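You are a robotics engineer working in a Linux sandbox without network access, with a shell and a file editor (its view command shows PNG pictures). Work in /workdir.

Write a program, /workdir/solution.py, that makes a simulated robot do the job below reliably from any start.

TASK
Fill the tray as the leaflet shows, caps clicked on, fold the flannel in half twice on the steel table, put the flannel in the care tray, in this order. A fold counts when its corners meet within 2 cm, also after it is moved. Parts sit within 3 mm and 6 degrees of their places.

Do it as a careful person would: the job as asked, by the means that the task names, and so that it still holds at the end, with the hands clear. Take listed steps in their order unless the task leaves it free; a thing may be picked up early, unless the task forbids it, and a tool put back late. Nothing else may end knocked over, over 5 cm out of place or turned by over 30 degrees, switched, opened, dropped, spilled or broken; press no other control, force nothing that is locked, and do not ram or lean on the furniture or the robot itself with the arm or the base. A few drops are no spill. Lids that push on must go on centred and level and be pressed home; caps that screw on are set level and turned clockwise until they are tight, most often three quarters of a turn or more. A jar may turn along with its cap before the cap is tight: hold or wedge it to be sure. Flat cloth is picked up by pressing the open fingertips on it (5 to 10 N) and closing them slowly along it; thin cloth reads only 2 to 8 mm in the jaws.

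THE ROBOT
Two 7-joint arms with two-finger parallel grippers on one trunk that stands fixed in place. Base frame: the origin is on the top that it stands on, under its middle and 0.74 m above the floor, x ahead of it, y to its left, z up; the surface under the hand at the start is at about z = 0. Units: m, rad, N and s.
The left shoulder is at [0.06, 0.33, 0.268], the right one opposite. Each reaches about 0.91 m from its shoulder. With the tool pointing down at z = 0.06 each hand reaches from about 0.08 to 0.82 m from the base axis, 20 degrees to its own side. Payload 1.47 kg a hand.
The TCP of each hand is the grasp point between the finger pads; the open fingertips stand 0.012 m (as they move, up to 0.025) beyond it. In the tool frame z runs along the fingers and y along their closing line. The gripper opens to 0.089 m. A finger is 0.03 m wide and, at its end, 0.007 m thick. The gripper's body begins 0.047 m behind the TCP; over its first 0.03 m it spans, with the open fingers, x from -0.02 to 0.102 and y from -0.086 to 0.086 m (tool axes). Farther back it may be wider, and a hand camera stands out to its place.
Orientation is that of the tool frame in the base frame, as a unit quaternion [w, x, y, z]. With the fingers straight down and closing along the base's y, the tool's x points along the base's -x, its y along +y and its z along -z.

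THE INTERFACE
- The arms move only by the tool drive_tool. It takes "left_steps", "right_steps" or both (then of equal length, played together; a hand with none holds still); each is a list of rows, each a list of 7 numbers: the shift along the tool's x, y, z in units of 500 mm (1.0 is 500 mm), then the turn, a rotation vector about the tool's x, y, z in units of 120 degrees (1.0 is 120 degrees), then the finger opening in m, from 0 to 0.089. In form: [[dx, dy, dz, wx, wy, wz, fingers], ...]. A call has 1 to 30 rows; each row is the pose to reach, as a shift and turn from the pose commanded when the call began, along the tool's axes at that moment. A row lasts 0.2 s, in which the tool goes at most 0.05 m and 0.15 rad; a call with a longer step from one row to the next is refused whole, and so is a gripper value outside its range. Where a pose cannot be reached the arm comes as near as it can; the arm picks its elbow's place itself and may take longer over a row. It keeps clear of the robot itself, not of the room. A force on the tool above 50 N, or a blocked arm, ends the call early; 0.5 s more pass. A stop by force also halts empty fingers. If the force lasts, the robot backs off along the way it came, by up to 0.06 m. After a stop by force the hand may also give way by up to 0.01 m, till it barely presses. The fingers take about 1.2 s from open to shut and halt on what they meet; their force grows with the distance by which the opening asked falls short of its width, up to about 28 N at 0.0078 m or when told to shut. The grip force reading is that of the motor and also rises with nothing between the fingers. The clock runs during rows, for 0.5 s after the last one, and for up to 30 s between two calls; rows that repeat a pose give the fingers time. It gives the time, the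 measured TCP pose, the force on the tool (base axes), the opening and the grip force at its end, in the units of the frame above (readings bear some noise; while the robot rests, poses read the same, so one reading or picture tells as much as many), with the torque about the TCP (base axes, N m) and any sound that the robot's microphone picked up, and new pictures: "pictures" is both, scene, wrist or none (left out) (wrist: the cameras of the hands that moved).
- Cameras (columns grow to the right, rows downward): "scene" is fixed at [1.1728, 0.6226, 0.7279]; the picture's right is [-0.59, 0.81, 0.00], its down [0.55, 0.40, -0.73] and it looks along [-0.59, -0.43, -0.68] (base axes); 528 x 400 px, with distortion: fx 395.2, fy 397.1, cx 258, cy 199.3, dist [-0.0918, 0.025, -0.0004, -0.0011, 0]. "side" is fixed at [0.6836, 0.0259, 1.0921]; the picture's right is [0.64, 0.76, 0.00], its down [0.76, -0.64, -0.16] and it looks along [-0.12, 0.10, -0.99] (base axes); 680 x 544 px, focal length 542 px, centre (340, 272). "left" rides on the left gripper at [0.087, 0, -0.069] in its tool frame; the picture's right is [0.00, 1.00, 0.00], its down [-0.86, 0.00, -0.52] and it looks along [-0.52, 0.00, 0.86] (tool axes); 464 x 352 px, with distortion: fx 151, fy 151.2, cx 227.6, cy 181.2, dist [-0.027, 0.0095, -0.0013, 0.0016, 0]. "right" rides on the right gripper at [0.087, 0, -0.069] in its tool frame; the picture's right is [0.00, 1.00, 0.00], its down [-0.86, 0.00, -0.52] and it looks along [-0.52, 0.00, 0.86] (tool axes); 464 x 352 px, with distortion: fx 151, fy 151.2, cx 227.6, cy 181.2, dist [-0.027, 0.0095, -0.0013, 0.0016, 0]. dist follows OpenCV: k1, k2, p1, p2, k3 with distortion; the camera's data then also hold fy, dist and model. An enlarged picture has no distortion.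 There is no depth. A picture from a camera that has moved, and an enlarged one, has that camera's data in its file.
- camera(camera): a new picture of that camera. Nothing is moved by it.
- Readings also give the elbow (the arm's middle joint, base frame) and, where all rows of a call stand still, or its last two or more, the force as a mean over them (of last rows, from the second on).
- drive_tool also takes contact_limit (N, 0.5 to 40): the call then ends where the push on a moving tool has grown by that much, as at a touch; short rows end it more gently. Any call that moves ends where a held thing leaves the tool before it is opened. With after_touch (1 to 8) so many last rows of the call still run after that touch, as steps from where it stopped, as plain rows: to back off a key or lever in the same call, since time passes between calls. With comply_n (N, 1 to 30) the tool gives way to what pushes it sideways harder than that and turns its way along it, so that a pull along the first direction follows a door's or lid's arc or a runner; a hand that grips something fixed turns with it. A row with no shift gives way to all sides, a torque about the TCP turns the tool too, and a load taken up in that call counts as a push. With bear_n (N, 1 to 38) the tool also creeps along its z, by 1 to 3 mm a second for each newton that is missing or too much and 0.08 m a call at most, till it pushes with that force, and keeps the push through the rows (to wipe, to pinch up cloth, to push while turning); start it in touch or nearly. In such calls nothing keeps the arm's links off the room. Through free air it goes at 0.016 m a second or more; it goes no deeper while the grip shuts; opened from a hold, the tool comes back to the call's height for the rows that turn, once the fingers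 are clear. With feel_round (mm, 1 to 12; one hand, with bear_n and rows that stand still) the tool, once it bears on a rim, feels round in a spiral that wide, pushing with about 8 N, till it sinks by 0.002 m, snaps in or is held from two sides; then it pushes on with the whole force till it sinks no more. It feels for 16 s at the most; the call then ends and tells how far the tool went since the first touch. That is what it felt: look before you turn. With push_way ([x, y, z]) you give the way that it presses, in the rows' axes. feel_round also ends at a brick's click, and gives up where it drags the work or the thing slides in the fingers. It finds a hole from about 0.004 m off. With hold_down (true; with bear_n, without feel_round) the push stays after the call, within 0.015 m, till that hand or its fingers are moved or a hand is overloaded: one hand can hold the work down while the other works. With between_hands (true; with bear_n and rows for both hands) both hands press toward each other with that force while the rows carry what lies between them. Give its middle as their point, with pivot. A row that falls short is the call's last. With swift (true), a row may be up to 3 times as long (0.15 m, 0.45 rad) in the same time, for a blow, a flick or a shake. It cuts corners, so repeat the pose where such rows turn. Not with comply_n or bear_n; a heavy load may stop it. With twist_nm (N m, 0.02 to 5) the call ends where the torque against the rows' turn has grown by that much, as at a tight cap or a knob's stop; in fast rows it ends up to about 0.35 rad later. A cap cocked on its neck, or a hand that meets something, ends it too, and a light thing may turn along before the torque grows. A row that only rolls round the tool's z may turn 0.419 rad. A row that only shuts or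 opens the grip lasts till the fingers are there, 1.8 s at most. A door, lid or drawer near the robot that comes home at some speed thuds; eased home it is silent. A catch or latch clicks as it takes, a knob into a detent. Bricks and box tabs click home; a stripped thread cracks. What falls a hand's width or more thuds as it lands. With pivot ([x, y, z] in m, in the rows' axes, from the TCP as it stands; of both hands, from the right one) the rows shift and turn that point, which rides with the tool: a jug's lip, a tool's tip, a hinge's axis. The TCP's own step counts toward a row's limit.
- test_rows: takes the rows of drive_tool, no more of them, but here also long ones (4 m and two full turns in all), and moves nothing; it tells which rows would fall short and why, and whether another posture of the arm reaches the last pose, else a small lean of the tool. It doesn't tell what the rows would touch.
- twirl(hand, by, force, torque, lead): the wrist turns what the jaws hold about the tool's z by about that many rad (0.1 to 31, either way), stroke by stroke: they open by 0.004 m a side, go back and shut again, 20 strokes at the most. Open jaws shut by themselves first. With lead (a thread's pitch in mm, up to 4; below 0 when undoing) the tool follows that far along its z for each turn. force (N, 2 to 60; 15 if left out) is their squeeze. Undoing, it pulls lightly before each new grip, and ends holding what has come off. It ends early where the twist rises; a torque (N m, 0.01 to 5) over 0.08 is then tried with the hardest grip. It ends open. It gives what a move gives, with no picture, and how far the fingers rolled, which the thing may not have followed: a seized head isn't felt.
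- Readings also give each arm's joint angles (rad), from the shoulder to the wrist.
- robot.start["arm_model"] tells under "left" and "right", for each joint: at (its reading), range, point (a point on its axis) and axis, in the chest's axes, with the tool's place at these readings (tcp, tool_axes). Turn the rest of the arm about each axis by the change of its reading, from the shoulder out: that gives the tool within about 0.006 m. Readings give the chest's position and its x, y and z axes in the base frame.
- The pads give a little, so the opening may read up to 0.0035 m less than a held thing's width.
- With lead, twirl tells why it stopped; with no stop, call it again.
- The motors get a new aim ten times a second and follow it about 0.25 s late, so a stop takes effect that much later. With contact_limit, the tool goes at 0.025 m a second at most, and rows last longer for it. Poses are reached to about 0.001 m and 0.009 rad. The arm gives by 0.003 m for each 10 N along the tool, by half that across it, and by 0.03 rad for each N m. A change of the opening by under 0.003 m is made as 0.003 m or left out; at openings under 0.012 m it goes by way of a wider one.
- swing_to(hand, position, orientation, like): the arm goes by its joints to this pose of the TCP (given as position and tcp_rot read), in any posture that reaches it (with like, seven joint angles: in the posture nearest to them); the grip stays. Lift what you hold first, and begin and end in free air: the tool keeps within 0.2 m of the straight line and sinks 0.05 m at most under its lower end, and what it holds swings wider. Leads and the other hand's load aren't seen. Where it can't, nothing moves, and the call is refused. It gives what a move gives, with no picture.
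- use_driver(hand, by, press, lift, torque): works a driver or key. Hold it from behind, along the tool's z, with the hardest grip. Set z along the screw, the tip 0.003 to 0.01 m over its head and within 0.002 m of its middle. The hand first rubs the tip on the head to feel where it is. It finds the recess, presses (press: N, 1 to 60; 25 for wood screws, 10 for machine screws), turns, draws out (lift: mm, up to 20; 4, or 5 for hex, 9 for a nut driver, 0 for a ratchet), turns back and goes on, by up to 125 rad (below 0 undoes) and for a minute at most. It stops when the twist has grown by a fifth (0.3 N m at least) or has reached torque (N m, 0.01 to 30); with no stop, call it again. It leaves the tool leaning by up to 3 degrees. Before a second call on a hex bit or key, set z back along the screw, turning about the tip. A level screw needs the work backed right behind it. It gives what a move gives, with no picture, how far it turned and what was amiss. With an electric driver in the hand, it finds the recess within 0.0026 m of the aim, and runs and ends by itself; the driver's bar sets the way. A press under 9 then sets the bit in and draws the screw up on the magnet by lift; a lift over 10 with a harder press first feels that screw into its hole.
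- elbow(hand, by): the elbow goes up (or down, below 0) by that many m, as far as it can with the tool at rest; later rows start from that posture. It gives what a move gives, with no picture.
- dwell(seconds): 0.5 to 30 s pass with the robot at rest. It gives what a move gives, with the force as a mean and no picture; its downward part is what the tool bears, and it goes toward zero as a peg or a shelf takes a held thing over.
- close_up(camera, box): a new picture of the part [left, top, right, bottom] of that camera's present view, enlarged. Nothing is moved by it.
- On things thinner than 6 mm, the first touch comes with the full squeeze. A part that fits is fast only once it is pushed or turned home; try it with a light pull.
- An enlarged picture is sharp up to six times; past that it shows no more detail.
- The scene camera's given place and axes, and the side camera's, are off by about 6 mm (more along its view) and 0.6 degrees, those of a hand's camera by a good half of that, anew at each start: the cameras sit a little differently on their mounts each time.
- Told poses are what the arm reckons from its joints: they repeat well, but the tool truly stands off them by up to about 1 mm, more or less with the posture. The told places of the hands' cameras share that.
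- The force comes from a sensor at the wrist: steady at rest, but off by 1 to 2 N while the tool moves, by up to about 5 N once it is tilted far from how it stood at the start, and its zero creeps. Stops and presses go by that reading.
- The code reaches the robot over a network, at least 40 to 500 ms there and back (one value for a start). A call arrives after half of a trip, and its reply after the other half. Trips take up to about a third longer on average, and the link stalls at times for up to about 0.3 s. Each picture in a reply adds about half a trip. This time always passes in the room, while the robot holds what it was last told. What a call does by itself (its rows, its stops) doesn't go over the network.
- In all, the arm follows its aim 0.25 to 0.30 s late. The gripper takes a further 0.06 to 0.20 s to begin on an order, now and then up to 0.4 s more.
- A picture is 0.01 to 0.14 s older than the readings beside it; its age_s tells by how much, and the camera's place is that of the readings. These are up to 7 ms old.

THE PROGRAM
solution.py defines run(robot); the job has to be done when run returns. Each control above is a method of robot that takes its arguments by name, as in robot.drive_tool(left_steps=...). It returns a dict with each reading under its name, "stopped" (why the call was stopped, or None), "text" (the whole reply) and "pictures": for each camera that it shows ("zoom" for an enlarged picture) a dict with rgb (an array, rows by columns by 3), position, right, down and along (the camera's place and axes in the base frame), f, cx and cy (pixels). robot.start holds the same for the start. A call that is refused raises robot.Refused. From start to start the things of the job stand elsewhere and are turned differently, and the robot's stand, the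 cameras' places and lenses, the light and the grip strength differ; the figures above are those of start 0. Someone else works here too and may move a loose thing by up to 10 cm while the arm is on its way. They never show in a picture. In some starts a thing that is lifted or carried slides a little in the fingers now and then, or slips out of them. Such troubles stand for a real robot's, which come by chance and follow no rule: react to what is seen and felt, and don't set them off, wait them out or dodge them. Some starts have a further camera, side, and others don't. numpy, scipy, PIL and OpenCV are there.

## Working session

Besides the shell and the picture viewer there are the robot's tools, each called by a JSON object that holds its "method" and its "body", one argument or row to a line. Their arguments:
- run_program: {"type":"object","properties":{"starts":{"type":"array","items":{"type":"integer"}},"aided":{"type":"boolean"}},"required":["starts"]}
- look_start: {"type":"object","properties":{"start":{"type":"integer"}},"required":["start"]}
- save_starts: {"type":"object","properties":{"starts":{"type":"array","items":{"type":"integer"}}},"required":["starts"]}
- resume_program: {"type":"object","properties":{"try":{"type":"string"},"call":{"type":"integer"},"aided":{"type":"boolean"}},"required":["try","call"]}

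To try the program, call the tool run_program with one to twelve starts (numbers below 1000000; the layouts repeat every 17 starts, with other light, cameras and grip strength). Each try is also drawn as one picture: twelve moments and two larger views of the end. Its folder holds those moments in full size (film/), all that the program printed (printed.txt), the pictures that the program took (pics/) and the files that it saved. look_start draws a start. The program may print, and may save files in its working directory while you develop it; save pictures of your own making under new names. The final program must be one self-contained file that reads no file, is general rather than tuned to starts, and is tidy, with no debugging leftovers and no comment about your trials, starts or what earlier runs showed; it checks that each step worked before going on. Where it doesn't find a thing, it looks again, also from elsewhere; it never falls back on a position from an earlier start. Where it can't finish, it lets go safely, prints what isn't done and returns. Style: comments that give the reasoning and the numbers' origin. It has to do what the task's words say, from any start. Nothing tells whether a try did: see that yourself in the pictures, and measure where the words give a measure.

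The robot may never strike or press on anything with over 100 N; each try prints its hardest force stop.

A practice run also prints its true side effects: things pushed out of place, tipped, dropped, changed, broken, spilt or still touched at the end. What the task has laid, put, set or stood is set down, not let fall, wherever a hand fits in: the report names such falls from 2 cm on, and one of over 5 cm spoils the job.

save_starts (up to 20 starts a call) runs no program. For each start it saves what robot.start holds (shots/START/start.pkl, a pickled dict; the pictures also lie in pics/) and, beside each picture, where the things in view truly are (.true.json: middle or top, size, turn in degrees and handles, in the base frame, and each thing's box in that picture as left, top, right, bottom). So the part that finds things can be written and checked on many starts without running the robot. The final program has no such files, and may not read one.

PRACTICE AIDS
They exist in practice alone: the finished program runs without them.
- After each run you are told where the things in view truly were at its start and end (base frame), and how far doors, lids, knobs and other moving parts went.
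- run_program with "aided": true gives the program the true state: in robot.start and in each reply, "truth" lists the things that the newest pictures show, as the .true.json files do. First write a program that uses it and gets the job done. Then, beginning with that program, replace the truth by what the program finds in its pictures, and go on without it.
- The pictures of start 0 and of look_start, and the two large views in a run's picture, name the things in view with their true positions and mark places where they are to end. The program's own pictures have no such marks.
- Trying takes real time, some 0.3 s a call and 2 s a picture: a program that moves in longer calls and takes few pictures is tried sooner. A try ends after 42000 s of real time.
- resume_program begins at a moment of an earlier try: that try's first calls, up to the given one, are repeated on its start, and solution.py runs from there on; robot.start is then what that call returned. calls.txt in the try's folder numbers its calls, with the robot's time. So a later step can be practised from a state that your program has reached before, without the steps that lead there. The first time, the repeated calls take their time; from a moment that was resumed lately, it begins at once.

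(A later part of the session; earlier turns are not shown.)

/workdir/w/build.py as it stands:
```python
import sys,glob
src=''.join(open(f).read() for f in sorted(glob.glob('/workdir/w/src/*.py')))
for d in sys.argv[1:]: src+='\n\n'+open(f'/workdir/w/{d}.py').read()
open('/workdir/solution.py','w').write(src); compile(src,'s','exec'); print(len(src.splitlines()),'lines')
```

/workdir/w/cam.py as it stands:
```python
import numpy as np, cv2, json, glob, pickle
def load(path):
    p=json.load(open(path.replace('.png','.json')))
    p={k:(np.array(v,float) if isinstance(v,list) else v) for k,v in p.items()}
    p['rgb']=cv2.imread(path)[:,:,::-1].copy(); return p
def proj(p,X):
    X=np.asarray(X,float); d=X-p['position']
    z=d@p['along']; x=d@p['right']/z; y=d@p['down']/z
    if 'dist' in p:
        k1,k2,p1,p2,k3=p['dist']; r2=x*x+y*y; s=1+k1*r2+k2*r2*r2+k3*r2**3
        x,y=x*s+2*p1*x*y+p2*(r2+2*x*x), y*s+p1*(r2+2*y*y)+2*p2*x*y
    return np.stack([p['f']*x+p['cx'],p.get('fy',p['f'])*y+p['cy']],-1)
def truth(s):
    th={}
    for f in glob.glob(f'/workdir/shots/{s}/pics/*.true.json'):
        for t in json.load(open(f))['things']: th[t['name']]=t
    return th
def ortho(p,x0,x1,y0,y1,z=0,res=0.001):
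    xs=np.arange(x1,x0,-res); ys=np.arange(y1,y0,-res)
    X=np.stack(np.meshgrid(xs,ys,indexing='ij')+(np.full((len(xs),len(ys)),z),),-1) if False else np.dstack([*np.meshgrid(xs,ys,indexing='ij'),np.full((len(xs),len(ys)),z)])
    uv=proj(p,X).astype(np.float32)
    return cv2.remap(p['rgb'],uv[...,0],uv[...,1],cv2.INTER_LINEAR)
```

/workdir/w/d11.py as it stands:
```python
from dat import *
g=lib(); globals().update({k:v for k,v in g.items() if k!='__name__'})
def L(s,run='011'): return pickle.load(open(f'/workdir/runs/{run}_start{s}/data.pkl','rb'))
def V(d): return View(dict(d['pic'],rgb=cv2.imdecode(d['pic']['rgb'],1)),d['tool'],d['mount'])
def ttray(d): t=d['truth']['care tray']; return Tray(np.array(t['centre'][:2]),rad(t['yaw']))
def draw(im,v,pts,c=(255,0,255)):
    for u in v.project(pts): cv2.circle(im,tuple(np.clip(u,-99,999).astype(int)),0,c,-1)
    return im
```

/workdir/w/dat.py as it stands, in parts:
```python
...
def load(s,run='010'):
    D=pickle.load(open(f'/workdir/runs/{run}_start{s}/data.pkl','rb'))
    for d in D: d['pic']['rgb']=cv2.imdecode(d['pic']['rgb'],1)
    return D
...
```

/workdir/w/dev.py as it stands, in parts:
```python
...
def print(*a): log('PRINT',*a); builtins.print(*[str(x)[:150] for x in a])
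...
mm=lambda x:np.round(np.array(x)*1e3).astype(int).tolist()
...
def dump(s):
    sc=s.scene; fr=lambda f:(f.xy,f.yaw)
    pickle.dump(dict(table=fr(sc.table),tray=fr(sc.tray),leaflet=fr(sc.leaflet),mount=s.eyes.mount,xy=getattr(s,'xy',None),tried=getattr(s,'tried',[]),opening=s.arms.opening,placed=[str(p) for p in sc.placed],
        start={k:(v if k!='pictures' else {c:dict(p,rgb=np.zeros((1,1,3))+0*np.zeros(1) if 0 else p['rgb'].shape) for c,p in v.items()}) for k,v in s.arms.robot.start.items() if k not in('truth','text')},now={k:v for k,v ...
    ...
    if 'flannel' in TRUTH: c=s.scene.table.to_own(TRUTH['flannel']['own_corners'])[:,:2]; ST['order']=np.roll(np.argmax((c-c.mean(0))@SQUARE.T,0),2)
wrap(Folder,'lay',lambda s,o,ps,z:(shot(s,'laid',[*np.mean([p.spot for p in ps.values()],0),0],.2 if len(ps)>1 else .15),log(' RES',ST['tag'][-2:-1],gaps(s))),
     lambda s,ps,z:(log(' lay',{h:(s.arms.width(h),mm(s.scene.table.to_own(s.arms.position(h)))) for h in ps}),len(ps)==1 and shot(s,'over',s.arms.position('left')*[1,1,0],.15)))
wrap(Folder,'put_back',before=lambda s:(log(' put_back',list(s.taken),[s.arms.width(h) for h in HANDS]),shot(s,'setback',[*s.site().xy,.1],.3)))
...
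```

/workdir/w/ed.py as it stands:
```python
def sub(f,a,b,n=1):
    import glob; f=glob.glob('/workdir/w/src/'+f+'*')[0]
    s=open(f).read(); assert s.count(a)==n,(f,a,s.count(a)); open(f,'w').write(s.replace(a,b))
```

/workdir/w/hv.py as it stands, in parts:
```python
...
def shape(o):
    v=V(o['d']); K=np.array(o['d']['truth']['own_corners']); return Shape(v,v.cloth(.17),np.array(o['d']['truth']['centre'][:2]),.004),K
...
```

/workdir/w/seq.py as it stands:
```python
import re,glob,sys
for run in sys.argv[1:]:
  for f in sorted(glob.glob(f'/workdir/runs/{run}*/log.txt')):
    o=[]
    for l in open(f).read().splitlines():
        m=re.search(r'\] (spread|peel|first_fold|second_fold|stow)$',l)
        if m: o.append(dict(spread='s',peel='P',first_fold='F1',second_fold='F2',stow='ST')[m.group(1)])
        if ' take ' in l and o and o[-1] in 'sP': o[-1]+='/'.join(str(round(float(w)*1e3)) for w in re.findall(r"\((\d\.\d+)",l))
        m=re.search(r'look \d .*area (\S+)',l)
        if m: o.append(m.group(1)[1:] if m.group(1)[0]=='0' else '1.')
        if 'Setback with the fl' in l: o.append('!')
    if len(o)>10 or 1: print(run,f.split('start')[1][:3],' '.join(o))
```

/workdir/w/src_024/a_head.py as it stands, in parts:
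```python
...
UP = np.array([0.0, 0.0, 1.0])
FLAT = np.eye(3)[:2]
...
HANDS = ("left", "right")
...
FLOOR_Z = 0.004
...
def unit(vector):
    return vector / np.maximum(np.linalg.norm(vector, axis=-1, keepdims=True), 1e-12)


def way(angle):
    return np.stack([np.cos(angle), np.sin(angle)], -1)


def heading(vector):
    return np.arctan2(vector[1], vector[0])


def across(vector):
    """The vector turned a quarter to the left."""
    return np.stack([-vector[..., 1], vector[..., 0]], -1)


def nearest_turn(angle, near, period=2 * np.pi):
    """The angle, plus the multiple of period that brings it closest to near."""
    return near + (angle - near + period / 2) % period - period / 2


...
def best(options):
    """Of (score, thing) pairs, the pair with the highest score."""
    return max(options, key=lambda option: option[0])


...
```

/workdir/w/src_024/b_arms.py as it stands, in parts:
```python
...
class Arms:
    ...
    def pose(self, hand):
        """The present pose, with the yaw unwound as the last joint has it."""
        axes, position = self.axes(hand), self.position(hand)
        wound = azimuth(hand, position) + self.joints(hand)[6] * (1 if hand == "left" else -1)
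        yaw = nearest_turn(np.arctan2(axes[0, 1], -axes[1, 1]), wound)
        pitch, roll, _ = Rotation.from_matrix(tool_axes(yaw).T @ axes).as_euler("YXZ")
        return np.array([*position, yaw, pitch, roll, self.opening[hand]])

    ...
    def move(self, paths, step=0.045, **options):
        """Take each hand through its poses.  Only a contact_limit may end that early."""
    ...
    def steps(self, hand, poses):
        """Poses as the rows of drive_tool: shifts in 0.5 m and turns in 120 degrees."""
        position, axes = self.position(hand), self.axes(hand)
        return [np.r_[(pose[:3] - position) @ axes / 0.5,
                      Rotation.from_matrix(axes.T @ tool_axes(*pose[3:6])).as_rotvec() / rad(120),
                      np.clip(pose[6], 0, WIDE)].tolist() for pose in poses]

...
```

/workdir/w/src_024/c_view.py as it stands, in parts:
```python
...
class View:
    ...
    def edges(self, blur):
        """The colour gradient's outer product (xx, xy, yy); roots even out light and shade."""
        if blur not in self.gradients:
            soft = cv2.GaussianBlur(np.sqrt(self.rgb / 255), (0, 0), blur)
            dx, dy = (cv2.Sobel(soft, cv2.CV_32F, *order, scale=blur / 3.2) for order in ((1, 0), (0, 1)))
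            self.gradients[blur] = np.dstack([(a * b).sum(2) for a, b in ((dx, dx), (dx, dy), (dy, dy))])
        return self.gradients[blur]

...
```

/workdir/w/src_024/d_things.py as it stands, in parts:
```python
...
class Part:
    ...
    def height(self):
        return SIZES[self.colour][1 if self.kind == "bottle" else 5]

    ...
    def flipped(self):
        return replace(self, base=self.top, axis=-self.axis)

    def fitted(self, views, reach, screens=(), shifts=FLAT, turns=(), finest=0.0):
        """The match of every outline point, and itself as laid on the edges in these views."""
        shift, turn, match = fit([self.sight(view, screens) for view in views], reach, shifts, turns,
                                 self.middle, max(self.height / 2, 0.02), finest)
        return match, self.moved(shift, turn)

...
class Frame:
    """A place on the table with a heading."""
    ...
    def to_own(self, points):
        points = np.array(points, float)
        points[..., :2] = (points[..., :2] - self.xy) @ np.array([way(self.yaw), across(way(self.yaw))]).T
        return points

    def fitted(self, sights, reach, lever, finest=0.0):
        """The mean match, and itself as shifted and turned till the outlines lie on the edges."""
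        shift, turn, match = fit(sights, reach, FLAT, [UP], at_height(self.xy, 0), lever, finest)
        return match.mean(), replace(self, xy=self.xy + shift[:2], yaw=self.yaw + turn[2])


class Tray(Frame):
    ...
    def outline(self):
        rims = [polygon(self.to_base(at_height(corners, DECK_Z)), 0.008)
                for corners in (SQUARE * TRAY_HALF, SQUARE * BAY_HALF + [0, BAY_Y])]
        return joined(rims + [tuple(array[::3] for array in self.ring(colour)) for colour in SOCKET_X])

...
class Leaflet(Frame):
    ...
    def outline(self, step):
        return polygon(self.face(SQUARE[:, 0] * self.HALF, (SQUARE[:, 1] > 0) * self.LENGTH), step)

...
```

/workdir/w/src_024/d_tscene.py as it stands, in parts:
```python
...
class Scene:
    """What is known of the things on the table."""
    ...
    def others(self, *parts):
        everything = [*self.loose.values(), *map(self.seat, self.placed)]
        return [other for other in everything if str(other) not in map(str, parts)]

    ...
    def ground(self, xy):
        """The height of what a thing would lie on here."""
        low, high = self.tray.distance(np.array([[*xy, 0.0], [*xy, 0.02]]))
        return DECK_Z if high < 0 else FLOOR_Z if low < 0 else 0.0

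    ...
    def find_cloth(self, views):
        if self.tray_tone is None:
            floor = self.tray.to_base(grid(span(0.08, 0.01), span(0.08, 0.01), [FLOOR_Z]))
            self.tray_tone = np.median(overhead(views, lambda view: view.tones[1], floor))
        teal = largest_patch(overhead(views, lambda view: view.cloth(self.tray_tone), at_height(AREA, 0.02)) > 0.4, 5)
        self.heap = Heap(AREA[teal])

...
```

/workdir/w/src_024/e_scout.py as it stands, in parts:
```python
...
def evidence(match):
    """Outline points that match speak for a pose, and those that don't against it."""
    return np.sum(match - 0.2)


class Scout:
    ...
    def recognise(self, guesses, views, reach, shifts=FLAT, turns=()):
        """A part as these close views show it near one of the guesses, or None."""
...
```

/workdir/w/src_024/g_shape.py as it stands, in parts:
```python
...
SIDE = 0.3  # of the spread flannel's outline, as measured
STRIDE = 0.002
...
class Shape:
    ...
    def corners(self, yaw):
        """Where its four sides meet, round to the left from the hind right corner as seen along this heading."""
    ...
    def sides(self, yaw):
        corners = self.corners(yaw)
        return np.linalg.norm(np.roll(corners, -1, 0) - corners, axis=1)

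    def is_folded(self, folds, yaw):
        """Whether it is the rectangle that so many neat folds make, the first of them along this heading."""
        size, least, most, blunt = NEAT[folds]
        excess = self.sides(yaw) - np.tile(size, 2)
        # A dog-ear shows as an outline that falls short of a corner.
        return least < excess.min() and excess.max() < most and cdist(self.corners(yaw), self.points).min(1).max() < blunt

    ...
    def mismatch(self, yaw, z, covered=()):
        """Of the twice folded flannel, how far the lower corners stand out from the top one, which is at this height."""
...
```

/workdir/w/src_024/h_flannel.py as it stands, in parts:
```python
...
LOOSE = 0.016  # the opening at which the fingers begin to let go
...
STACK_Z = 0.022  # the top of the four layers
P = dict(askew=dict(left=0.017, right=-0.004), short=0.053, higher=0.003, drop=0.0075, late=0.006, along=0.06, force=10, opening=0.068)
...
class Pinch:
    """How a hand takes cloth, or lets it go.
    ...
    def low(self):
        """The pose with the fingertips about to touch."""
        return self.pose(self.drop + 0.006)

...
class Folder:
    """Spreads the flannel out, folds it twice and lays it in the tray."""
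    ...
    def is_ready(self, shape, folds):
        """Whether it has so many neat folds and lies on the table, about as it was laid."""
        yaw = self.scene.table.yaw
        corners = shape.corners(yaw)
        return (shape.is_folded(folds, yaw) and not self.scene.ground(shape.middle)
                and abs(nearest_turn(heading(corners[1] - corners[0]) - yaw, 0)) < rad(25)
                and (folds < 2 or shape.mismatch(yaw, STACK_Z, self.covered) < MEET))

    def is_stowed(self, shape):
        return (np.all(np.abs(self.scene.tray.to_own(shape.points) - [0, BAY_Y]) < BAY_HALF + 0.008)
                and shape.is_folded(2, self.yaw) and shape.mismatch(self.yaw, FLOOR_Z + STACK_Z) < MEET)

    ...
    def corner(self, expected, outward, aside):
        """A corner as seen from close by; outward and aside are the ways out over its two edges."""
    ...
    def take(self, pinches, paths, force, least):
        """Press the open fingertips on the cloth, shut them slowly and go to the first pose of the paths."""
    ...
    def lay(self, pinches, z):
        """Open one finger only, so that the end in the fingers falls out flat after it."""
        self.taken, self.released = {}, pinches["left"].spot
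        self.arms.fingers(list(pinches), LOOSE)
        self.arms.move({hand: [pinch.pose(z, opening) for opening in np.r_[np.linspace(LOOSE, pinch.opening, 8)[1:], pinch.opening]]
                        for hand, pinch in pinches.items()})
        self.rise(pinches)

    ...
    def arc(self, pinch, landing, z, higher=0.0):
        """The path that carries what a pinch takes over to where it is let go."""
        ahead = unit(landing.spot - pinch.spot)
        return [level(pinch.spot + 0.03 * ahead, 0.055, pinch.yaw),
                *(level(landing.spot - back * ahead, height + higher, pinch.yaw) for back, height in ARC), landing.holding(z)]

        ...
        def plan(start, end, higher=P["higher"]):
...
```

```bash
cd /workdir/w; python3 - <<'E'
from ed import sub
# recognition
sub('e_scout','''    def recognise(self, guesses, views, reach, shifts=FLAT, turns=()):
        """A part as these close views show it near one of the guesses, or None."""
        screens = [self.scene.tray, self.scene.heap, *self.scene.others(*guesses)]
        options = []
        for guess in guesses:
            _, guess = guess.fitted(views, reach, screens, shifts, turns)
            match, guess = guess.fitted(views, 0.002, screens, shifts, turns)
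            options.append((evidence(match), match.sum() / (len(match) + 5), guess))
        _, match, guess = best(options)
        return guess if match > 0.24 and guess.steady and guess.tint(views, screens) > 0.3 else None
''','''    def recognise(self, guesses, views, reach, freely=False):
        """A part as these close views show it near one of the guesses, on the table or freely in space; or None."""
        screens = [self.scene.tray, self.scene.heap, *self.scene.others(*guesses)]
        options = []
        for guess in guesses:
            moves = ((np.eye(3), np.linalg.svd(guess.axis[None])[2][1:]) if freely
                     else (FLAT, () if abs(guess.axis[2]) > 0.7 else [UP]))
            _, guess = guess.fitted(views, reach, screens, *moves)
            match, guess = guess.fitted(views, 0.002, screens, *moves)
            options.append((evidence(match), match.sum() / (len(match) + 5), guess))
        _, match, guess = best(options)
        tint = guess.tint(views, screens)
        # In a dim picture the colour makes up for faint edges.  This sum is over 0.34 for a true pose, under 0.3 beside it.
        return guess if match + 0.15 * tint > 0.31 and tint > 0.3 and guess.steady else None
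''')
sub('e_scout','''        guess = best((evidence(match), guess) for match, guess in fits)[1]
        tilts = np.linalg.svd(guess.axis[None])[2][1:]
        found = self.recognise([guess, guess.flipped()], views, 0.006, np.eye(3), tilts)
''','''        # A cap is about as high as it is wide, so only a fine fit tells its axis.
        guesses = [guess for _, guess in sorted(fits, key=lambda option: -evidence(option[0]))[:3]]
        found = self.recognise(guesses + [guess.flipped() for guess in guesses], views, 0.006, True)
''')
sub('f_tray',"0.014, turns=() if abs(part.axis[2]) > 0.7 else [UP])","0.014)")
# corner
sub('h_fl','''            # A corner that is held above it may hide much of the end, and only ever looks farther out.
            ends = x[(side - y > near) & (side - y < 0.055) & (np.abs(x - end) < 0.045)]
            end = np.percentile(ends, 20) if len(ends) else end
''','''            # The sheen on a crease cuts slits into the outline, so each row counts by its outermost point.
            ends = np.array([x[np.abs(side - y - row) < STRIDE].max(initial=-1) for row in np.arange(near, 0.055, STRIDE)])
            ends = ends[np.abs(ends - end) < 0.045]
            # A corner that is held above it may hide much of the end, and only ever looks farther out.
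            end = np.percentile(ends, 20) if len(ends) else end
''')
# stroke
sub('h_fl','''    def rise(self, hands):''','''    def stroke(self, pinches, z):
        """Let the second finger follow the first, just over the cloth; that tips over an end which has curled back."""
        shifts = np.r_[np.arange(0.008, 0.041, 0.008), 0.04]
        # Close to the robot's foot, the stroke may fall short.
        with suppress(Trouble):
            self.arms.move({hand: [replace(pinch, spot=pinch.spot - shift * pinch.inward).pose(z, pinch.opening - shift)
                                   for shift in shifts] for hand, pinch in pinches.items()})

    def rise(self, hands):''')
sub('h_fl','''    def lay(self, pinches, z):''','''    def lay(self, pinches, z, stroke=True):''')
sub('h_fl','''                        for hand, pinch in pinches.items()})
        self.rise(pinches)
''','''                        for hand, pinch in pinches.items()})
        if stroke:
            self.stroke(pinches, z)
        self.rise(pinches)
''')
sub('h_fl','self.lay({"left": landing}, FLOOR_Z + 0.014)','self.lay({"left": landing}, FLOOR_Z + 0.014, False)')
# redo policy
sub('h_fl','''                if ready is not None and steps[ready](shape):
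                    done, lifts = ready + 1, 0
                elif shape.area < 0.6 * SIDE ** 2 and (done or lifts % 3 == 2 or shape.is_folded(2, self.yaw)):
''','''                doubled = shape.area < 0.6 * SIDE ** 2
                if ready is not None and steps[ready](shape):
                    done, lifts = ready + 1, 0
                elif doubled and (done or lifts == 4 or shape.is_folded(2, self.yaw)):
''')
sub('h_fl','done, lifts = 0, lifts + 1','done, lifts = 0, lifts + 1 if doubled else 0')
# acceptance
sub('g_shape','''    def mismatch(self, yaw, z, covered=()):
        """Of the twice folded flannel, how far the lower corners stand out from the top one, which is at this height."""''','''    def mismatch(self, yaw, z, covered=None):
        """Of the twice folded flannel, how far the corners lie apart; the top one is at this height.

        Corners that the top layer hides count only if covered tells where they are.
        """''')
sub('g_shape','''        top = corners[0] - short * outward - narrow * aside
        return max([seen, *(np.linalg.norm(upper - lower) for upper in (top, corners[0]) for lower in covered)])''','''        if covered is None:
            return seen
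        # An upper half that reaches too far does not read more than it is, and the move to the tray adds 2 mm.
        return max(seen, np.linalg.norm(corners[0] - short * outward - narrow * aside - covered),
                   np.linalg.norm(corners[0] - covered) + 0.0045)''')
sub('g_shape','-0.014, 0.02, 0.018)','-0.016, 0.022, 0.015)')
sub('h_fl','self.covered = []  #','self.covered = None  #')
sub('h_fl','self.covered = [self.corner(end, ahead, aside)]','self.covered = self.corner(end, ahead, aside)')
sub('h_fl','        self.covered = []\n','        self.covered = None\n')
# constants
sub('h_fl','''P = dict(askew=dict(left=0.017, right=-0.004), short=0.053, higher=0.003, drop=0.0075, late=0.006, along=0.06, force=10, opening=0.068)
''','')
sub('h_fl','P["askew"].items()','zip(HANDS, (0.017, -0.004))')
sub('h_fl','''        def plan(start, end, higher=P["higher"]):
            pinch = Pinch(start + 0.055 * ahead - 0.07 * aside, yaw, P["opening"], ahead, P["drop"])
            # The outer layer is to end 10 mm short, and the pinch draws the corners in by 4 mm.
            landing = Pinch(end - P["short"] * ahead - 0.069 * aside, yaw, 0.075, -ahead, least=LOOSE)
''','''        def plan(start, end, higher):
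            # The outer fingertip runs on the table and scoops up both layers.
            pinch = Pinch(start + 0.055 * ahead - 0.07 * aside, yaw, 0.068, ahead, 0.0075)
            # The inner layer's end falls out 55 mm beyond the fingers, and the outer one's 48 mm.
            landing = Pinch(end - 0.053 * ahead - 0.069 * aside, yaw, 0.075, -ahead, least=LOOSE)
''')
sub('h_fl','''        start, end = corners[1], corners[0] + (0.017 - 1.4 * pull) * ahead
        pinch, landing, path = plan(start, end)
''','''        start, end, higher = corners[1], corners[0] + (0.017 - 1.4 * pull) * ahead, 0.003
        pinch, landing, path = plan(start, end, higher)
''')
sub('h_fl','''        pinch, landing, path = plan(start, end)
        self.take({"left": pinch}, {"left": path}, P["force"], 0.004)
        self.arms.move({"left": path[1:2]}, 0.025)
        end = self.corner(end - P["late"] * ahead, ahead, aside) + P["late"] * ahead
        self.arms.move({"left": plan(start, end)[2][1:]}, 0.025)
        higher = P["higher"]
''','''        pinch, landing, path = plan(start, end, higher)
        self.take({"left": pinch}, {"left": path}, 10, 0.004)
        self.arms.move({"left": path[1:2]}, 0.025)
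        # About 6 mm of that are still to come at the top of the arc.
        end = self.corner(end - 0.006 * ahead, ahead, aside) + 0.006 * ahead
        self.arms.move({"left": plan(start, end, higher)[2][1:]}, 0.025)
''')
sub('h_fl','''        spot = corner - 0.046 * outward - P["along"] * aside
''','''        # Held this near the middle of that end, it hangs almost straight.
        spot = corner - 0.046 * outward - 0.06 * aside
''')
sub('h_fl','(0.073 - P["along"]) * across(drawn)','0.013 * across(drawn)')
E
grep -n 'P\[' src/*.py; sed -i "s/lambda s,o,ps,z:(shot/lambda s,o,ps,z,*a:(shot/; s/lambda s,ps,z:(log(' lay'/lambda s,ps,z,*a:(log(' lay'/" dev.py; grep -n "mismatch" dev.py | cut -c200-500
cat > ac2.py <<'E'
from d11 import *
import os
from multiprocessing import Pool
def job(a):
    run,s=a; out=[]; D=L(s,run); fs=sorted(glob.glob(f'/workdir/runs/{run}_start{s}/state_*.pkl'))
    if not fs: return out
    S=pickle.load(open(fs[0],'rb')); sc=Scene(); sc.table=Frame(*S['table']); sc.tray=ttray(D[8]); sc.find_cloth([V(d) for d in D[:9]])
    class Ey:
        def close(s,*a): return s.v
    f=Folder(None,Ey(),sc,None,None); cov=None; last=None; cs=[]
    for d in D:
        t=d['truth'].get('flannel')
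        if not t: continue
        k=np.array(t['own_corners']); spread=cdist(k[:,:2],k[:,:2]).max(); sc.tray=ttray(d)
        if d['tag'].endswith('second_fold/corner'):
            ko=sc.table.to_own(k); low=k[np.argmin(ko[:,0]+3*ko[:,2])]; f.eyes.v=V(d)
            if last=='corner':
                ah=-way(sc.table.yaw)
                try: cov=f.corner(low[:2]+.008*ah*(-1)**len(cs),ah,across(ah)); cs.append(np.round(((cov-low[:2])@np.array([ah,across(ah)]).T)*1e3).astype(int).tolist())
                except Trouble: cs.append('T')
            last='corner'; continue
        if d['tag'].endswith('look') and spread<.08:
            f.eyes.v=V(d); c=np.array(t['centre'][:2]); tray=bool(sc.ground(c))
            try:
                sh=f.outline(c,.014,.17); o=unit(k[:,:2].mean(0)-c); f.yaw=nearest_turn(sc.tray.yaw,heading(o)+np.pi*.75,np.pi/2)
                f.covered=cov if last=='corner' else None
                ok=f.is_stowed(sh) if tray else f.is_ready(sh,2); y=f.yaw if tray else sc.table.yaw
                out.append((run,s,'tray' if tray else 'f2' if last=='corner' else 'move',round(spread*1e3),bool(ok),round(sh.mismatch(y,STACK_Z+.004*tray,f.covered)*1e3),np.round(sh.sides(y)*1e3).astype(int).tolist(),round(cdist(sh.corners(y),sh.points).min(1).max()*1e3),cs if last=='corner' else ''))
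            except Trouble as e: out.append((run,s,'err',round(spread*1e3),False,0,[],0,''))
            cs=[]
        last=d['tag']
    return out
if __name__=='__main__':
    jobs=[(f.split('/')[-1][:3],f.split('start')[1]) for r in sys.argv[1:] for f in sorted(glob.glob(f'/workdir/runs/{r}_start*'))]
    R=sum(Pool(2).map(job,jobs),[]); pickle.dump(R,open('/tmp/ac2.pkl','wb'))
    for kind in('f2','tray'):
        print(kind,'good',sum(r[2]==kind and r[3]<=20 for r in R),'bad',sum(r[2]==kind and r[3]>20 for r in R))
        for r in R:
            if r[2]==kind and (r[3]<=20)!=r[4]: print(' ',r)
    print([r[8] for r in R if r[2]=='f2' and r[0]=='024'])
    C=np.array([c for r in R if r[2]=='f2' for c in r[8] if c!='T']); print(len(C),np.percentile(C,[0,5,50,95,100],axis=0).T)
E
time python3 ac2.py 021 022 023 024
```

```text
w),o.points).min(1)),'area %.2f'%(o.area/.09),'mis',f==2 and mm(o.mismatch(s.yaw if s.scene.ground(o.middle) else s.scene.table.yaw,STACK_Z+s.scene.ground(o.middle))),*([gaps(s)] if gaps(s) else ['truth',*cloth(s.scene)])),dump(s)),lambda s,f:dump(s))
f2 good 100 bad 28
  ('021', '699', 'f2', 16, False, 57, [154, 144, 146, 154], 10, [])
  ('021', '699', 'f2', 16, False, 66, [154, 146, 145, 154], 11, [])
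  ('021', '699', 'f2', 16, False, 56, [154, 147, 138, 154], 6, [])
  ('021', '699', 'f2', 20, False, 46, [156, 146, 137, 146], 9, [])
  ('021', '699', 'f2', 20, False, 55, [156, 147, 142, 154], 11, [])
  ('021', '709', 'f2', 17, False, 84, [159, 149, 144, 148], 11, [])
  ('021', '709', 'f2', 16, False, 88, [157, 150, 144, 152], 6, [])
  ('021', '712', 'f2', 8, False, 52, [144, 153, 148, 144], 14, [])
  ('021', '712', 'f2', 13, False, 45, [147, 149, 148, 149], 12, [])
  ('021', '712', 'f2', 16, False, 52, [149, 146, 148, 147], 12, [])
  ('021', '712', 'f2', 16, False, 59, [158, 153, 143, 149], 7, [])
  ('021', '716', 'f2', 25, True, 21, [152, 150, 147, 149], 6, [[0, 5], [0, 5]])
  ('021', '716', 'f2', 19, False, 65, [144, 150, 144, 150], 7, [])
  ('021', '716', 'f2', 19, False, 47, [154, 150, 145, 143], 5, [])
  ('021', '726', 'f2', 21, True, 13, [144, 147, 148, 157], 9, [[0, 1], [2, 1]])
  ('021', '726', 'f2', 18, False, 75, [144, 150, 147, 157], 13, [])
  ('021', '726', 'f2', 17, False, 62, [143, 148, 149, 155], 14, [])
  ('021', '726', 'f2', 18, False, 66, [148, 148, 151, 158], 20, [])
  ('021', '729', 'f2', 17, False, 76, [143, 151, 150, 143], 4, [])
  ('021', '729', 'f2', 14, False, 73, [141, 148, 151, 143], 9, [])
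  ('021', '729', 'f2', 12, False, 68, [146, 151, 151, 142], 9, [])
  ('021', '729', 'f2', 13, False, 80, [142, 152, 158, 143], 8, [])
  ('021', '729', 'f2', 14, False, 69, [146, 152, 155, 141], 10, [])
  ('021', '733', 'f2', 13, False, 47, [152, 149, 146, 150], 6, [])
  ('021', '733', 'f2', 15, False, 42, [153, 150, 143, 150], 5, [])
  ('021', '733', 'f2', 10, False, 38, [150, 148, 146, 148], 6, [])
  ('021', '733', 'f2', 19, False, 42, [156, 153, 147, 141], 7, [])
  ('021', '743', 'f2', 17, False, 70, [143, 153, 147, 150], 5, [])
  ('021', '743', 'f2', 15, False, 65, [143, 153, 147, 147], 5, [])
  ('021', '743', 'f2', 16, False, 68, [149, 151, 146, 146], 4, [])
  ('021', '746', 'f2', 13, False, 54, [150, 153, 144, 145], 5, [])
  ('021', '746', 'f2', 15, False, 63, [155, 150, 144, 152], 6, [])
  ('021', '746', 'f2', 19, False, 46, [152, 151, 144, 148], 8, [])
  ('021', '746', 'f2', 16, False, 58, [146, 153, 148, 150], 14, [])
  ('021', '746', 'f2', 16, False, 48, [151, 151, 148, 148], 10, [])
  ('021', '750', 'f2', 6, False, 38, [144, 154, 146, 146], 5, [])
  ('021', '750', 'f2', 8, False, 41, [143, 154, 148, 145], 7, [])
  ('021', '750', 'f2', 18, False, 36, [155, 152, 144, 151], 6, [])
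  ('021', '760', 'f2', 23, True, 18, [148, 155, 150, 148], 6, [[5, -3], [5, -2]])
  ('021', '760', 'f2', 19, False, 59, [149, 153, 145, 143], 5, [])
  ('021', '760', 'f2', 15, False, 58, [149, 153, 144, 145], 6, [])
  ('021', '760', 'f2', 14, False, 67, [147, 154, 144, 148], 7, [])
  ('021', '760', 'f2', 12, False, 58, [146, 150, 143, 148], 7, [])
  ('021', '760', 'f2', 15, False, 61, [154, 150, 144, 151], 3, [])
  ('021', '763', 'f2', 4, False, 50, [140, 153, 146, 146], 6, [])
  ('021', '763', 'f2', 5, False, 50, [141, 153, 148, 144], 6, [])
  ('021', '763', 'f2', 11, False, 45, [149, 152, 144, 147], 4, [])
  ('021', '763', 'f2', 11, False, 61, [147, 152, 147, 150], 12, [])
  ('022', '818', 'f2', 24, True, 18, [149, 149, 149, 149], 6, [[1, -1], [2, -1], [1, 0]])
  ('022', '818', 'f2', 34, True, 19, [154, 155, 152, 158], 11, [[3, 7], [2, 6], [2, 7]])
  ('024', '699', 'f2', 10, False, 33, [140, 157, 147, 149], 3, [])
  ('024', '699', 'f2', 12, False, 34, [141, 156, 147, 150], 5, [])
  ('024', '709', 'f2', 7, False, 51, [141, 153, 145, 152], 7, [])
  ('024', '709', 'f2', 16, False, 54, [145, 153, 143, 150], 4, [])
  ('024', '712', 'f2', 17, False, 61, [149, 153, 148, 149], 8, [])
  ('024', '716', 'f2', 7, False, 45, [146, 151, 144, 146], 4, [])
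  ('024', '716', 'f2', 8, False, 49, [148, 149, 143, 147], 3, [])
  ('024', '743', 'f2', 14, False, 51, [142, 153, 146, 150], 5, [])
  ('024', '743', 'f2', 16, False, 53, [140, 153, 145, 147], 3, [])
  ('024', '746', 'f2', 17, False, 64, [151, 148, 147, 148], 7, [])
  ('024', '750', 'f2', 12, False, 49, [151, 153, 145, 149], 7, [])
  ('024', '750', 'f2', 14, False, 49, [151, 152, 144, 149], 6, [])
tray good 32 bad 9
  ('022', '780', 'tray', 20, False, 24, [157, 154, 148, 155], 9, '')
  ('022', '797', 'tray', 14, False, 79, [141, 158, 152, 143], 5, '')
  ('022', '818', 'tray', 23, True, 14, [149, 152, 146, 151], 6, '')
  ('023', '856', 'tray', 12, False, 18, [156, 155, 131, 142], 7, '')
  ('023', '860', 'tray', 20, False, 76, [155, 153, 155, 145], 10, '')
  ('023', '861', 'tray', 14, False, 82, [157, 153, 150, 133], 6, '')
  ('023', '861', 'tray', 15, False, 76, [157, 153, 149, 142], 7, '')
  ('023', '864', 'tray', 24, True, 13, [158, 161, 154, 145], 3, '')
  ('024', '763', 'tray', 23, True, 20, [153, 150, 146, 154], 7, '')
[[[4, -1], [3, 0], [3, 0]], [], [], [[6, -3], [3, -2], [3, -1]], [], [], [[4, -1], [1, -1], [1, 0]], [], [], [[3, -1], [2, 1], [1, 1]], [], [], [[3, -2], [2, 0], [2, 1]], [[3, -1], [0, 0], [0, 0]], [], [], [[2, -1], [2, 0], [1, 0]], [[6, 1], [2, 4], [2, 4]], [], [], [[3, 0], [2, 0], [2, 0]], [], [], [[2, -1], [1, 1], [1, 0]], [], [], [[10, -4], [6, -3], [6, -4]], [[1, 2], [-1, 4], [-2, 4]], [], []]
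142 [[-2.   -0.95  2.    6.   10.  ]
 [-4.   -3.    0.    6.    8.  ]]
real	0m19.333s
user	0m33.900s
sys	0m2.934s
```

```bash
cd /workdir/w; sed -i "s/last=='corner'/last=='C'/g; s/last='corner'/last='C'/" ac2.py; sed -i "/print(\[r\[8\]/d" ac2.py; python3 ac2.py 021 022 023 024
```

```text
f2 good 43 bad 8
  ('021', '716', 'f2', 25, True, 21, [152, 150, 147, 149], 6, [[0, 5], [0, 5]])
  ('021', '726', 'f2', 21, True, 13, [144, 147, 148, 157], 9, [[0, 1], [2, 1]])
  ('021', '760', 'f2', 23, True, 18, [148, 155, 150, 148], 6, [[5, -3], [5, -2]])
  ('022', '818', 'f2', 24, True, 18, [149, 149, 149, 149], 6, [[1, -1], [2, -1], [1, 0]])
  ('022', '818', 'f2', 34, True, 19, [154, 155, 152, 158], 11, [[3, 7], [2, 6], [2, 7]])
tray good 32 bad 9
  ('022', '780', 'tray', 20, False, 24, [157, 154, 148, 155], 9, '')
  ('022', '797', 'tray', 14, False, 79, [141, 158, 152, 143], 5, '')
  ('022', '818', 'tray', 23, True, 14, [149, 152, 146, 151], 6, '')
  ('023', '856', 'tray', 12, False, 18, [156, 155, 131, 142], 7, '')
  ('023', '860', 'tray', 20, False, 76, [155, 153, 155, 145], 10, '')
  ('023', '861', 'tray', 14, False, 82, [157, 153, 150, 133], 6, '')
  ('023', '861', 'tray', 15, False, 76, [157, 153, 149, 142], 7, '')
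  ('023', '864', 'tray', 24, True, 13, [158, 161, 154, 145], 3, '')
  ('024', '763', 'tray', 23, True, 20, [153, 150, 146, 154], 7, '')
142 [[-2.   -0.95  2.    6.   10.  ]
 [-4.   -3.    0.    6.    8.  ]]
```

```bash
cd /workdir/w; python3 - <<'E'
import pickle
R=pickle.load(open('/tmp/ac2.pkl','rb'))
for kind in ('f2','tray'):
    print(kind,sorted((r[5],r[3]) for r in R if r[2]==kind))
E
```

```text
f2 [(12, 4), (12, 5), (12, 6), (12, 11), (13, 6), (13, 7), (13, 7), (13, 10), (13, 10), (13, 11), (13, 11), (13, 12), (13, 13), (13, 17), (13, 19), (13, 21), (14, 6), (14, 8), (14, 8), (14, 12), (14, 13), (14, 14), (14, 14), (14, 16), (15, 9), (15, 10), (15, 12), (15, 15), (16, 12), (16, 14), (16, 15), (16, 15), (16, 15), (16, 18), (17, 13), (17, 14), (18, 23), (18, 24), (19, 15), (19, 17), (19, 34), (20, 16), (20, 17), (20, 17), (20, 17), (20, 18), (21, 17), (21, 25), (23, 26), (60, 53), (67, 61)]
tray [(12, 13), (12, 16), (12, 17), (12, 17), (13, 15), (13, 17), (13, 17), (13, 17), (13, 19), (13, 24), (13, 35), (14, 12), (14, 15), (14, 16), (14, 16), (14, 16), (14, 18), (14, 20), (14, 23), (15, 10), (15, 18), (17, 10), (17, 13), (17, 15), (17, 17), (17, 19), (18, 11), (18, 12), (18, 18), (20, 23), (21, 20), (23, 23), (24, 20), (25, 31), (26, 28), (28, 21), (74, 23), (76, 15), (76, 20), (79, 14), (82, 14)]
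```

```bash
cd /workdir/w; sed -i "s/cs if last=='C' else ''))/cs if last=='C' else '',np.round((sh.corners(y)[0]-f.covered)@np.array([ah,across(ah)]).T*1e3).astype(int).tolist() if last=='C' else ''))/" ac2.py; python3 ac2.py 021 022 023 024 >/dev/null; python3 - <<'E'
import pickle,numpy as np
R=pickle.load(open('/tmp/ac2.pkl','rb'))
for run in ('021','022','023','024'): print(run,' '.join(f"{r[9]}:{r[3]}".replace(' ','') for r in sorted([r for r in R if r[2]=='f2' and r[0]==run],key=lambda r:np.linalg.norm(r[9]))))
E
```

```text
021 [1,0]:10 [-1,2]:4 [3,2]:6 [4,1]:11 [2,4]:10 [-5,4]:16 [7,3]:21 [7,3]:11 [12,-1]:15 [13,0]:23 [15,-2]:18 [17,1]:25
022 [-2,0]:10 [-3,2]:6 [4,0]:7 [8,0]:15 [7,4]:17 [8,2]:13 [8,3]:14 [9,-1]:16 [9,4]:12 [11,-2]:15 [12,-1]:15 [13,2]:24 [14,3]:34 [15,-1]:17 [15,-2]:17 [12,10]:17
023 [-1,0]:11 [1,1]:12 [1,3]:14 [2,3]:8 [4,1]:12 [-2,-4]:19 [3,5]:12 [8,-1]:17 [11,1]:15 [11,2]:18 [13,2]:17
024 [1,2]:6 [3,0]:53 [-1,4]:14 [-2,4]:8 [-1,5]:14 [4,4]:13 [-3,5]:7 [5,3]:9 [6,-1]:13 [7,0]:5 [9,1]:61 [2,15]:26
```

```bash
cd /workdir/w; python3 - <<'E'
from ed import sub
sub('g_shape','''        # An upper half that reaches too far does not read more than it is, and the move to the tray adds 2 mm.
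''','''        # An upper half that reaches too far also hides the layers' offsets, which come to 1 cm more.
''')
sub('g_shape','covered) + 0.0045)','covered) + 0.01)')
E
cat fk.sh; python3 build.py; N=6 timeout 560 bash fk.sh 0.15 1 3 8 16 2>&1 | cut -c1-170
```

```text
# usage: fk.sh PDROP layout...
p=$1; shift; printf "%s\n" "$@" | xargs -P2 -I{} sh -c "OMP_NUM_THREADS=1 timeout 500 python3 /workdir/w/fake.py {} {} $p > /tmp/fk_{}.txt 2>&1"; for k in "$@"; do uniq /tmp/fk_$k.txt | tail -${N:-12} | cut -c1-170; done
2114 lines
                                 ~~^^^
  File "lib", line 1682, in fold_and_stow
  File "lib", line 1682, in <genexpr>
  File "lib", line 1708, in is_ready
  File "lib", line 1604, in mismatch
ValueError: operands could not be broadcast together with shapes (2,) (0,) 
                                 ~~^^^
  File "lib", line 1682, in fold_and_stow
  File "lib", line 1682, in <genexpr>
  File "lib", line 1708, in is_ready
  File "lib", line 1604, in mismatch
ValueError: operands could not be broadcast together with shapes (2,) (0,) 
                                 ~~^^^
  File "lib", line 1682, in fold_and_stow
  File "lib", line 1682, in <genexpr>
  File "lib", line 1708, in is_ready
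  File "lib", line 1604, in mismatch
ValueError: operands could not be broadcast together with shapes (2,) (0,) 
Setback with the white bottle: the hand met something
Setback with the blue bottle: its place is out of reach
   touched blue bottle
Setback with the white bottle: the hand met something
Stopped: the blue bottle could not be placed.  Not done: placing the blue bottle, placing the white bottle, placing the orange cap, placing the blue cap, placing the whit
END ['16', '16', '0.15'] robot s 584 pics 192 real 317 off ['blue bottle', 'white bottle', 'orange cap', 'blue cap', 'white cap', 'yellow cap', 'red cap'] snapped 0
```

```bash
cd /workdir/w; grep -n "covered" fake.py src/*.py | cut -c1-220; cut -c1-150 /tmp/fk_16.txt | uniq | head -40
```

```text
fake.py:154:            o=f(s,sh,*a); s.covered=[]; print(name,o,round(r.now['t']),s.scene.table.to_own(s.site().xy).round(2),np.round(r.now['left_joint angles'],1),np.round(r.now['right_joint angles'],1))
src/g_shape.py:102:    def mismatch(self, yaw, z, covered=None):
src/g_shape.py:105:        Corners that the top layer hides count only if covered tells where they are.
src/g_shape.py:116:        if covered is None:
src/g_shape.py:119:        return max(seen, np.linalg.norm(corners[0] - short * outward - narrow * aside - covered),
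src/g_shape.py:120:                   np.linalg.norm(corners[0] - covered) + 0.01)
src/h_flannel.py:63:        self.covered = None  # the lower corners' place, as seen before the second fold covered it
src/h_flannel.py:103:                and (folds < 2 or shape.mismatch(yaw, STACK_Z, self.covered) < MEET))
src/h_flannel.py:433:        self.covered = self.corner(end, ahead, aside)
src/h_flannel.py:476:        self.covered = None
   DROP orange bottle [0.75 0.36 0.01] [-0.2  1.   0. ]
Setback with the orange bottle: it is not to be seen in the fingers
   DROP blue bottle [0.81 0.28 0.01] [-0.  1.  0.]
Setback with the blue bottle: it is not to be seen in the fingers
   DROP white bottle [0.7  0.24 0.02] [-0.9 -0.4  0. ]
Setback with the white bottle: it is not to be seen in the fingers
Setback with the blue bottle: its place is out of reach
   touched white bottle
   touched blue bottle
Setback with the white bottle: the hand met something
Setback with the blue bottle: its place is out of reach
   touched blue bottle
Setback with the white bottle: the hand met something
Setback with the blue bottle: its place is out of reach
   touched blue bottle
Setback with the white bottle: the hand met something
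Setback with the blue bottle: its place is out of reach
   touched blue bottle
Setback with the white bottle: the hand met something
Stopped: the blue bottle could not be placed.  Not done: placing the blue bottle, placing the white bottle, placing the orange cap, placing the blue c
END ['16', '16', '0.15'] robot s 584 pics 192 real 317 off ['blue bottle', 'white bottle', 'orange cap', 'blue cap', 'white cap', 'yellow cap', 'red c
```

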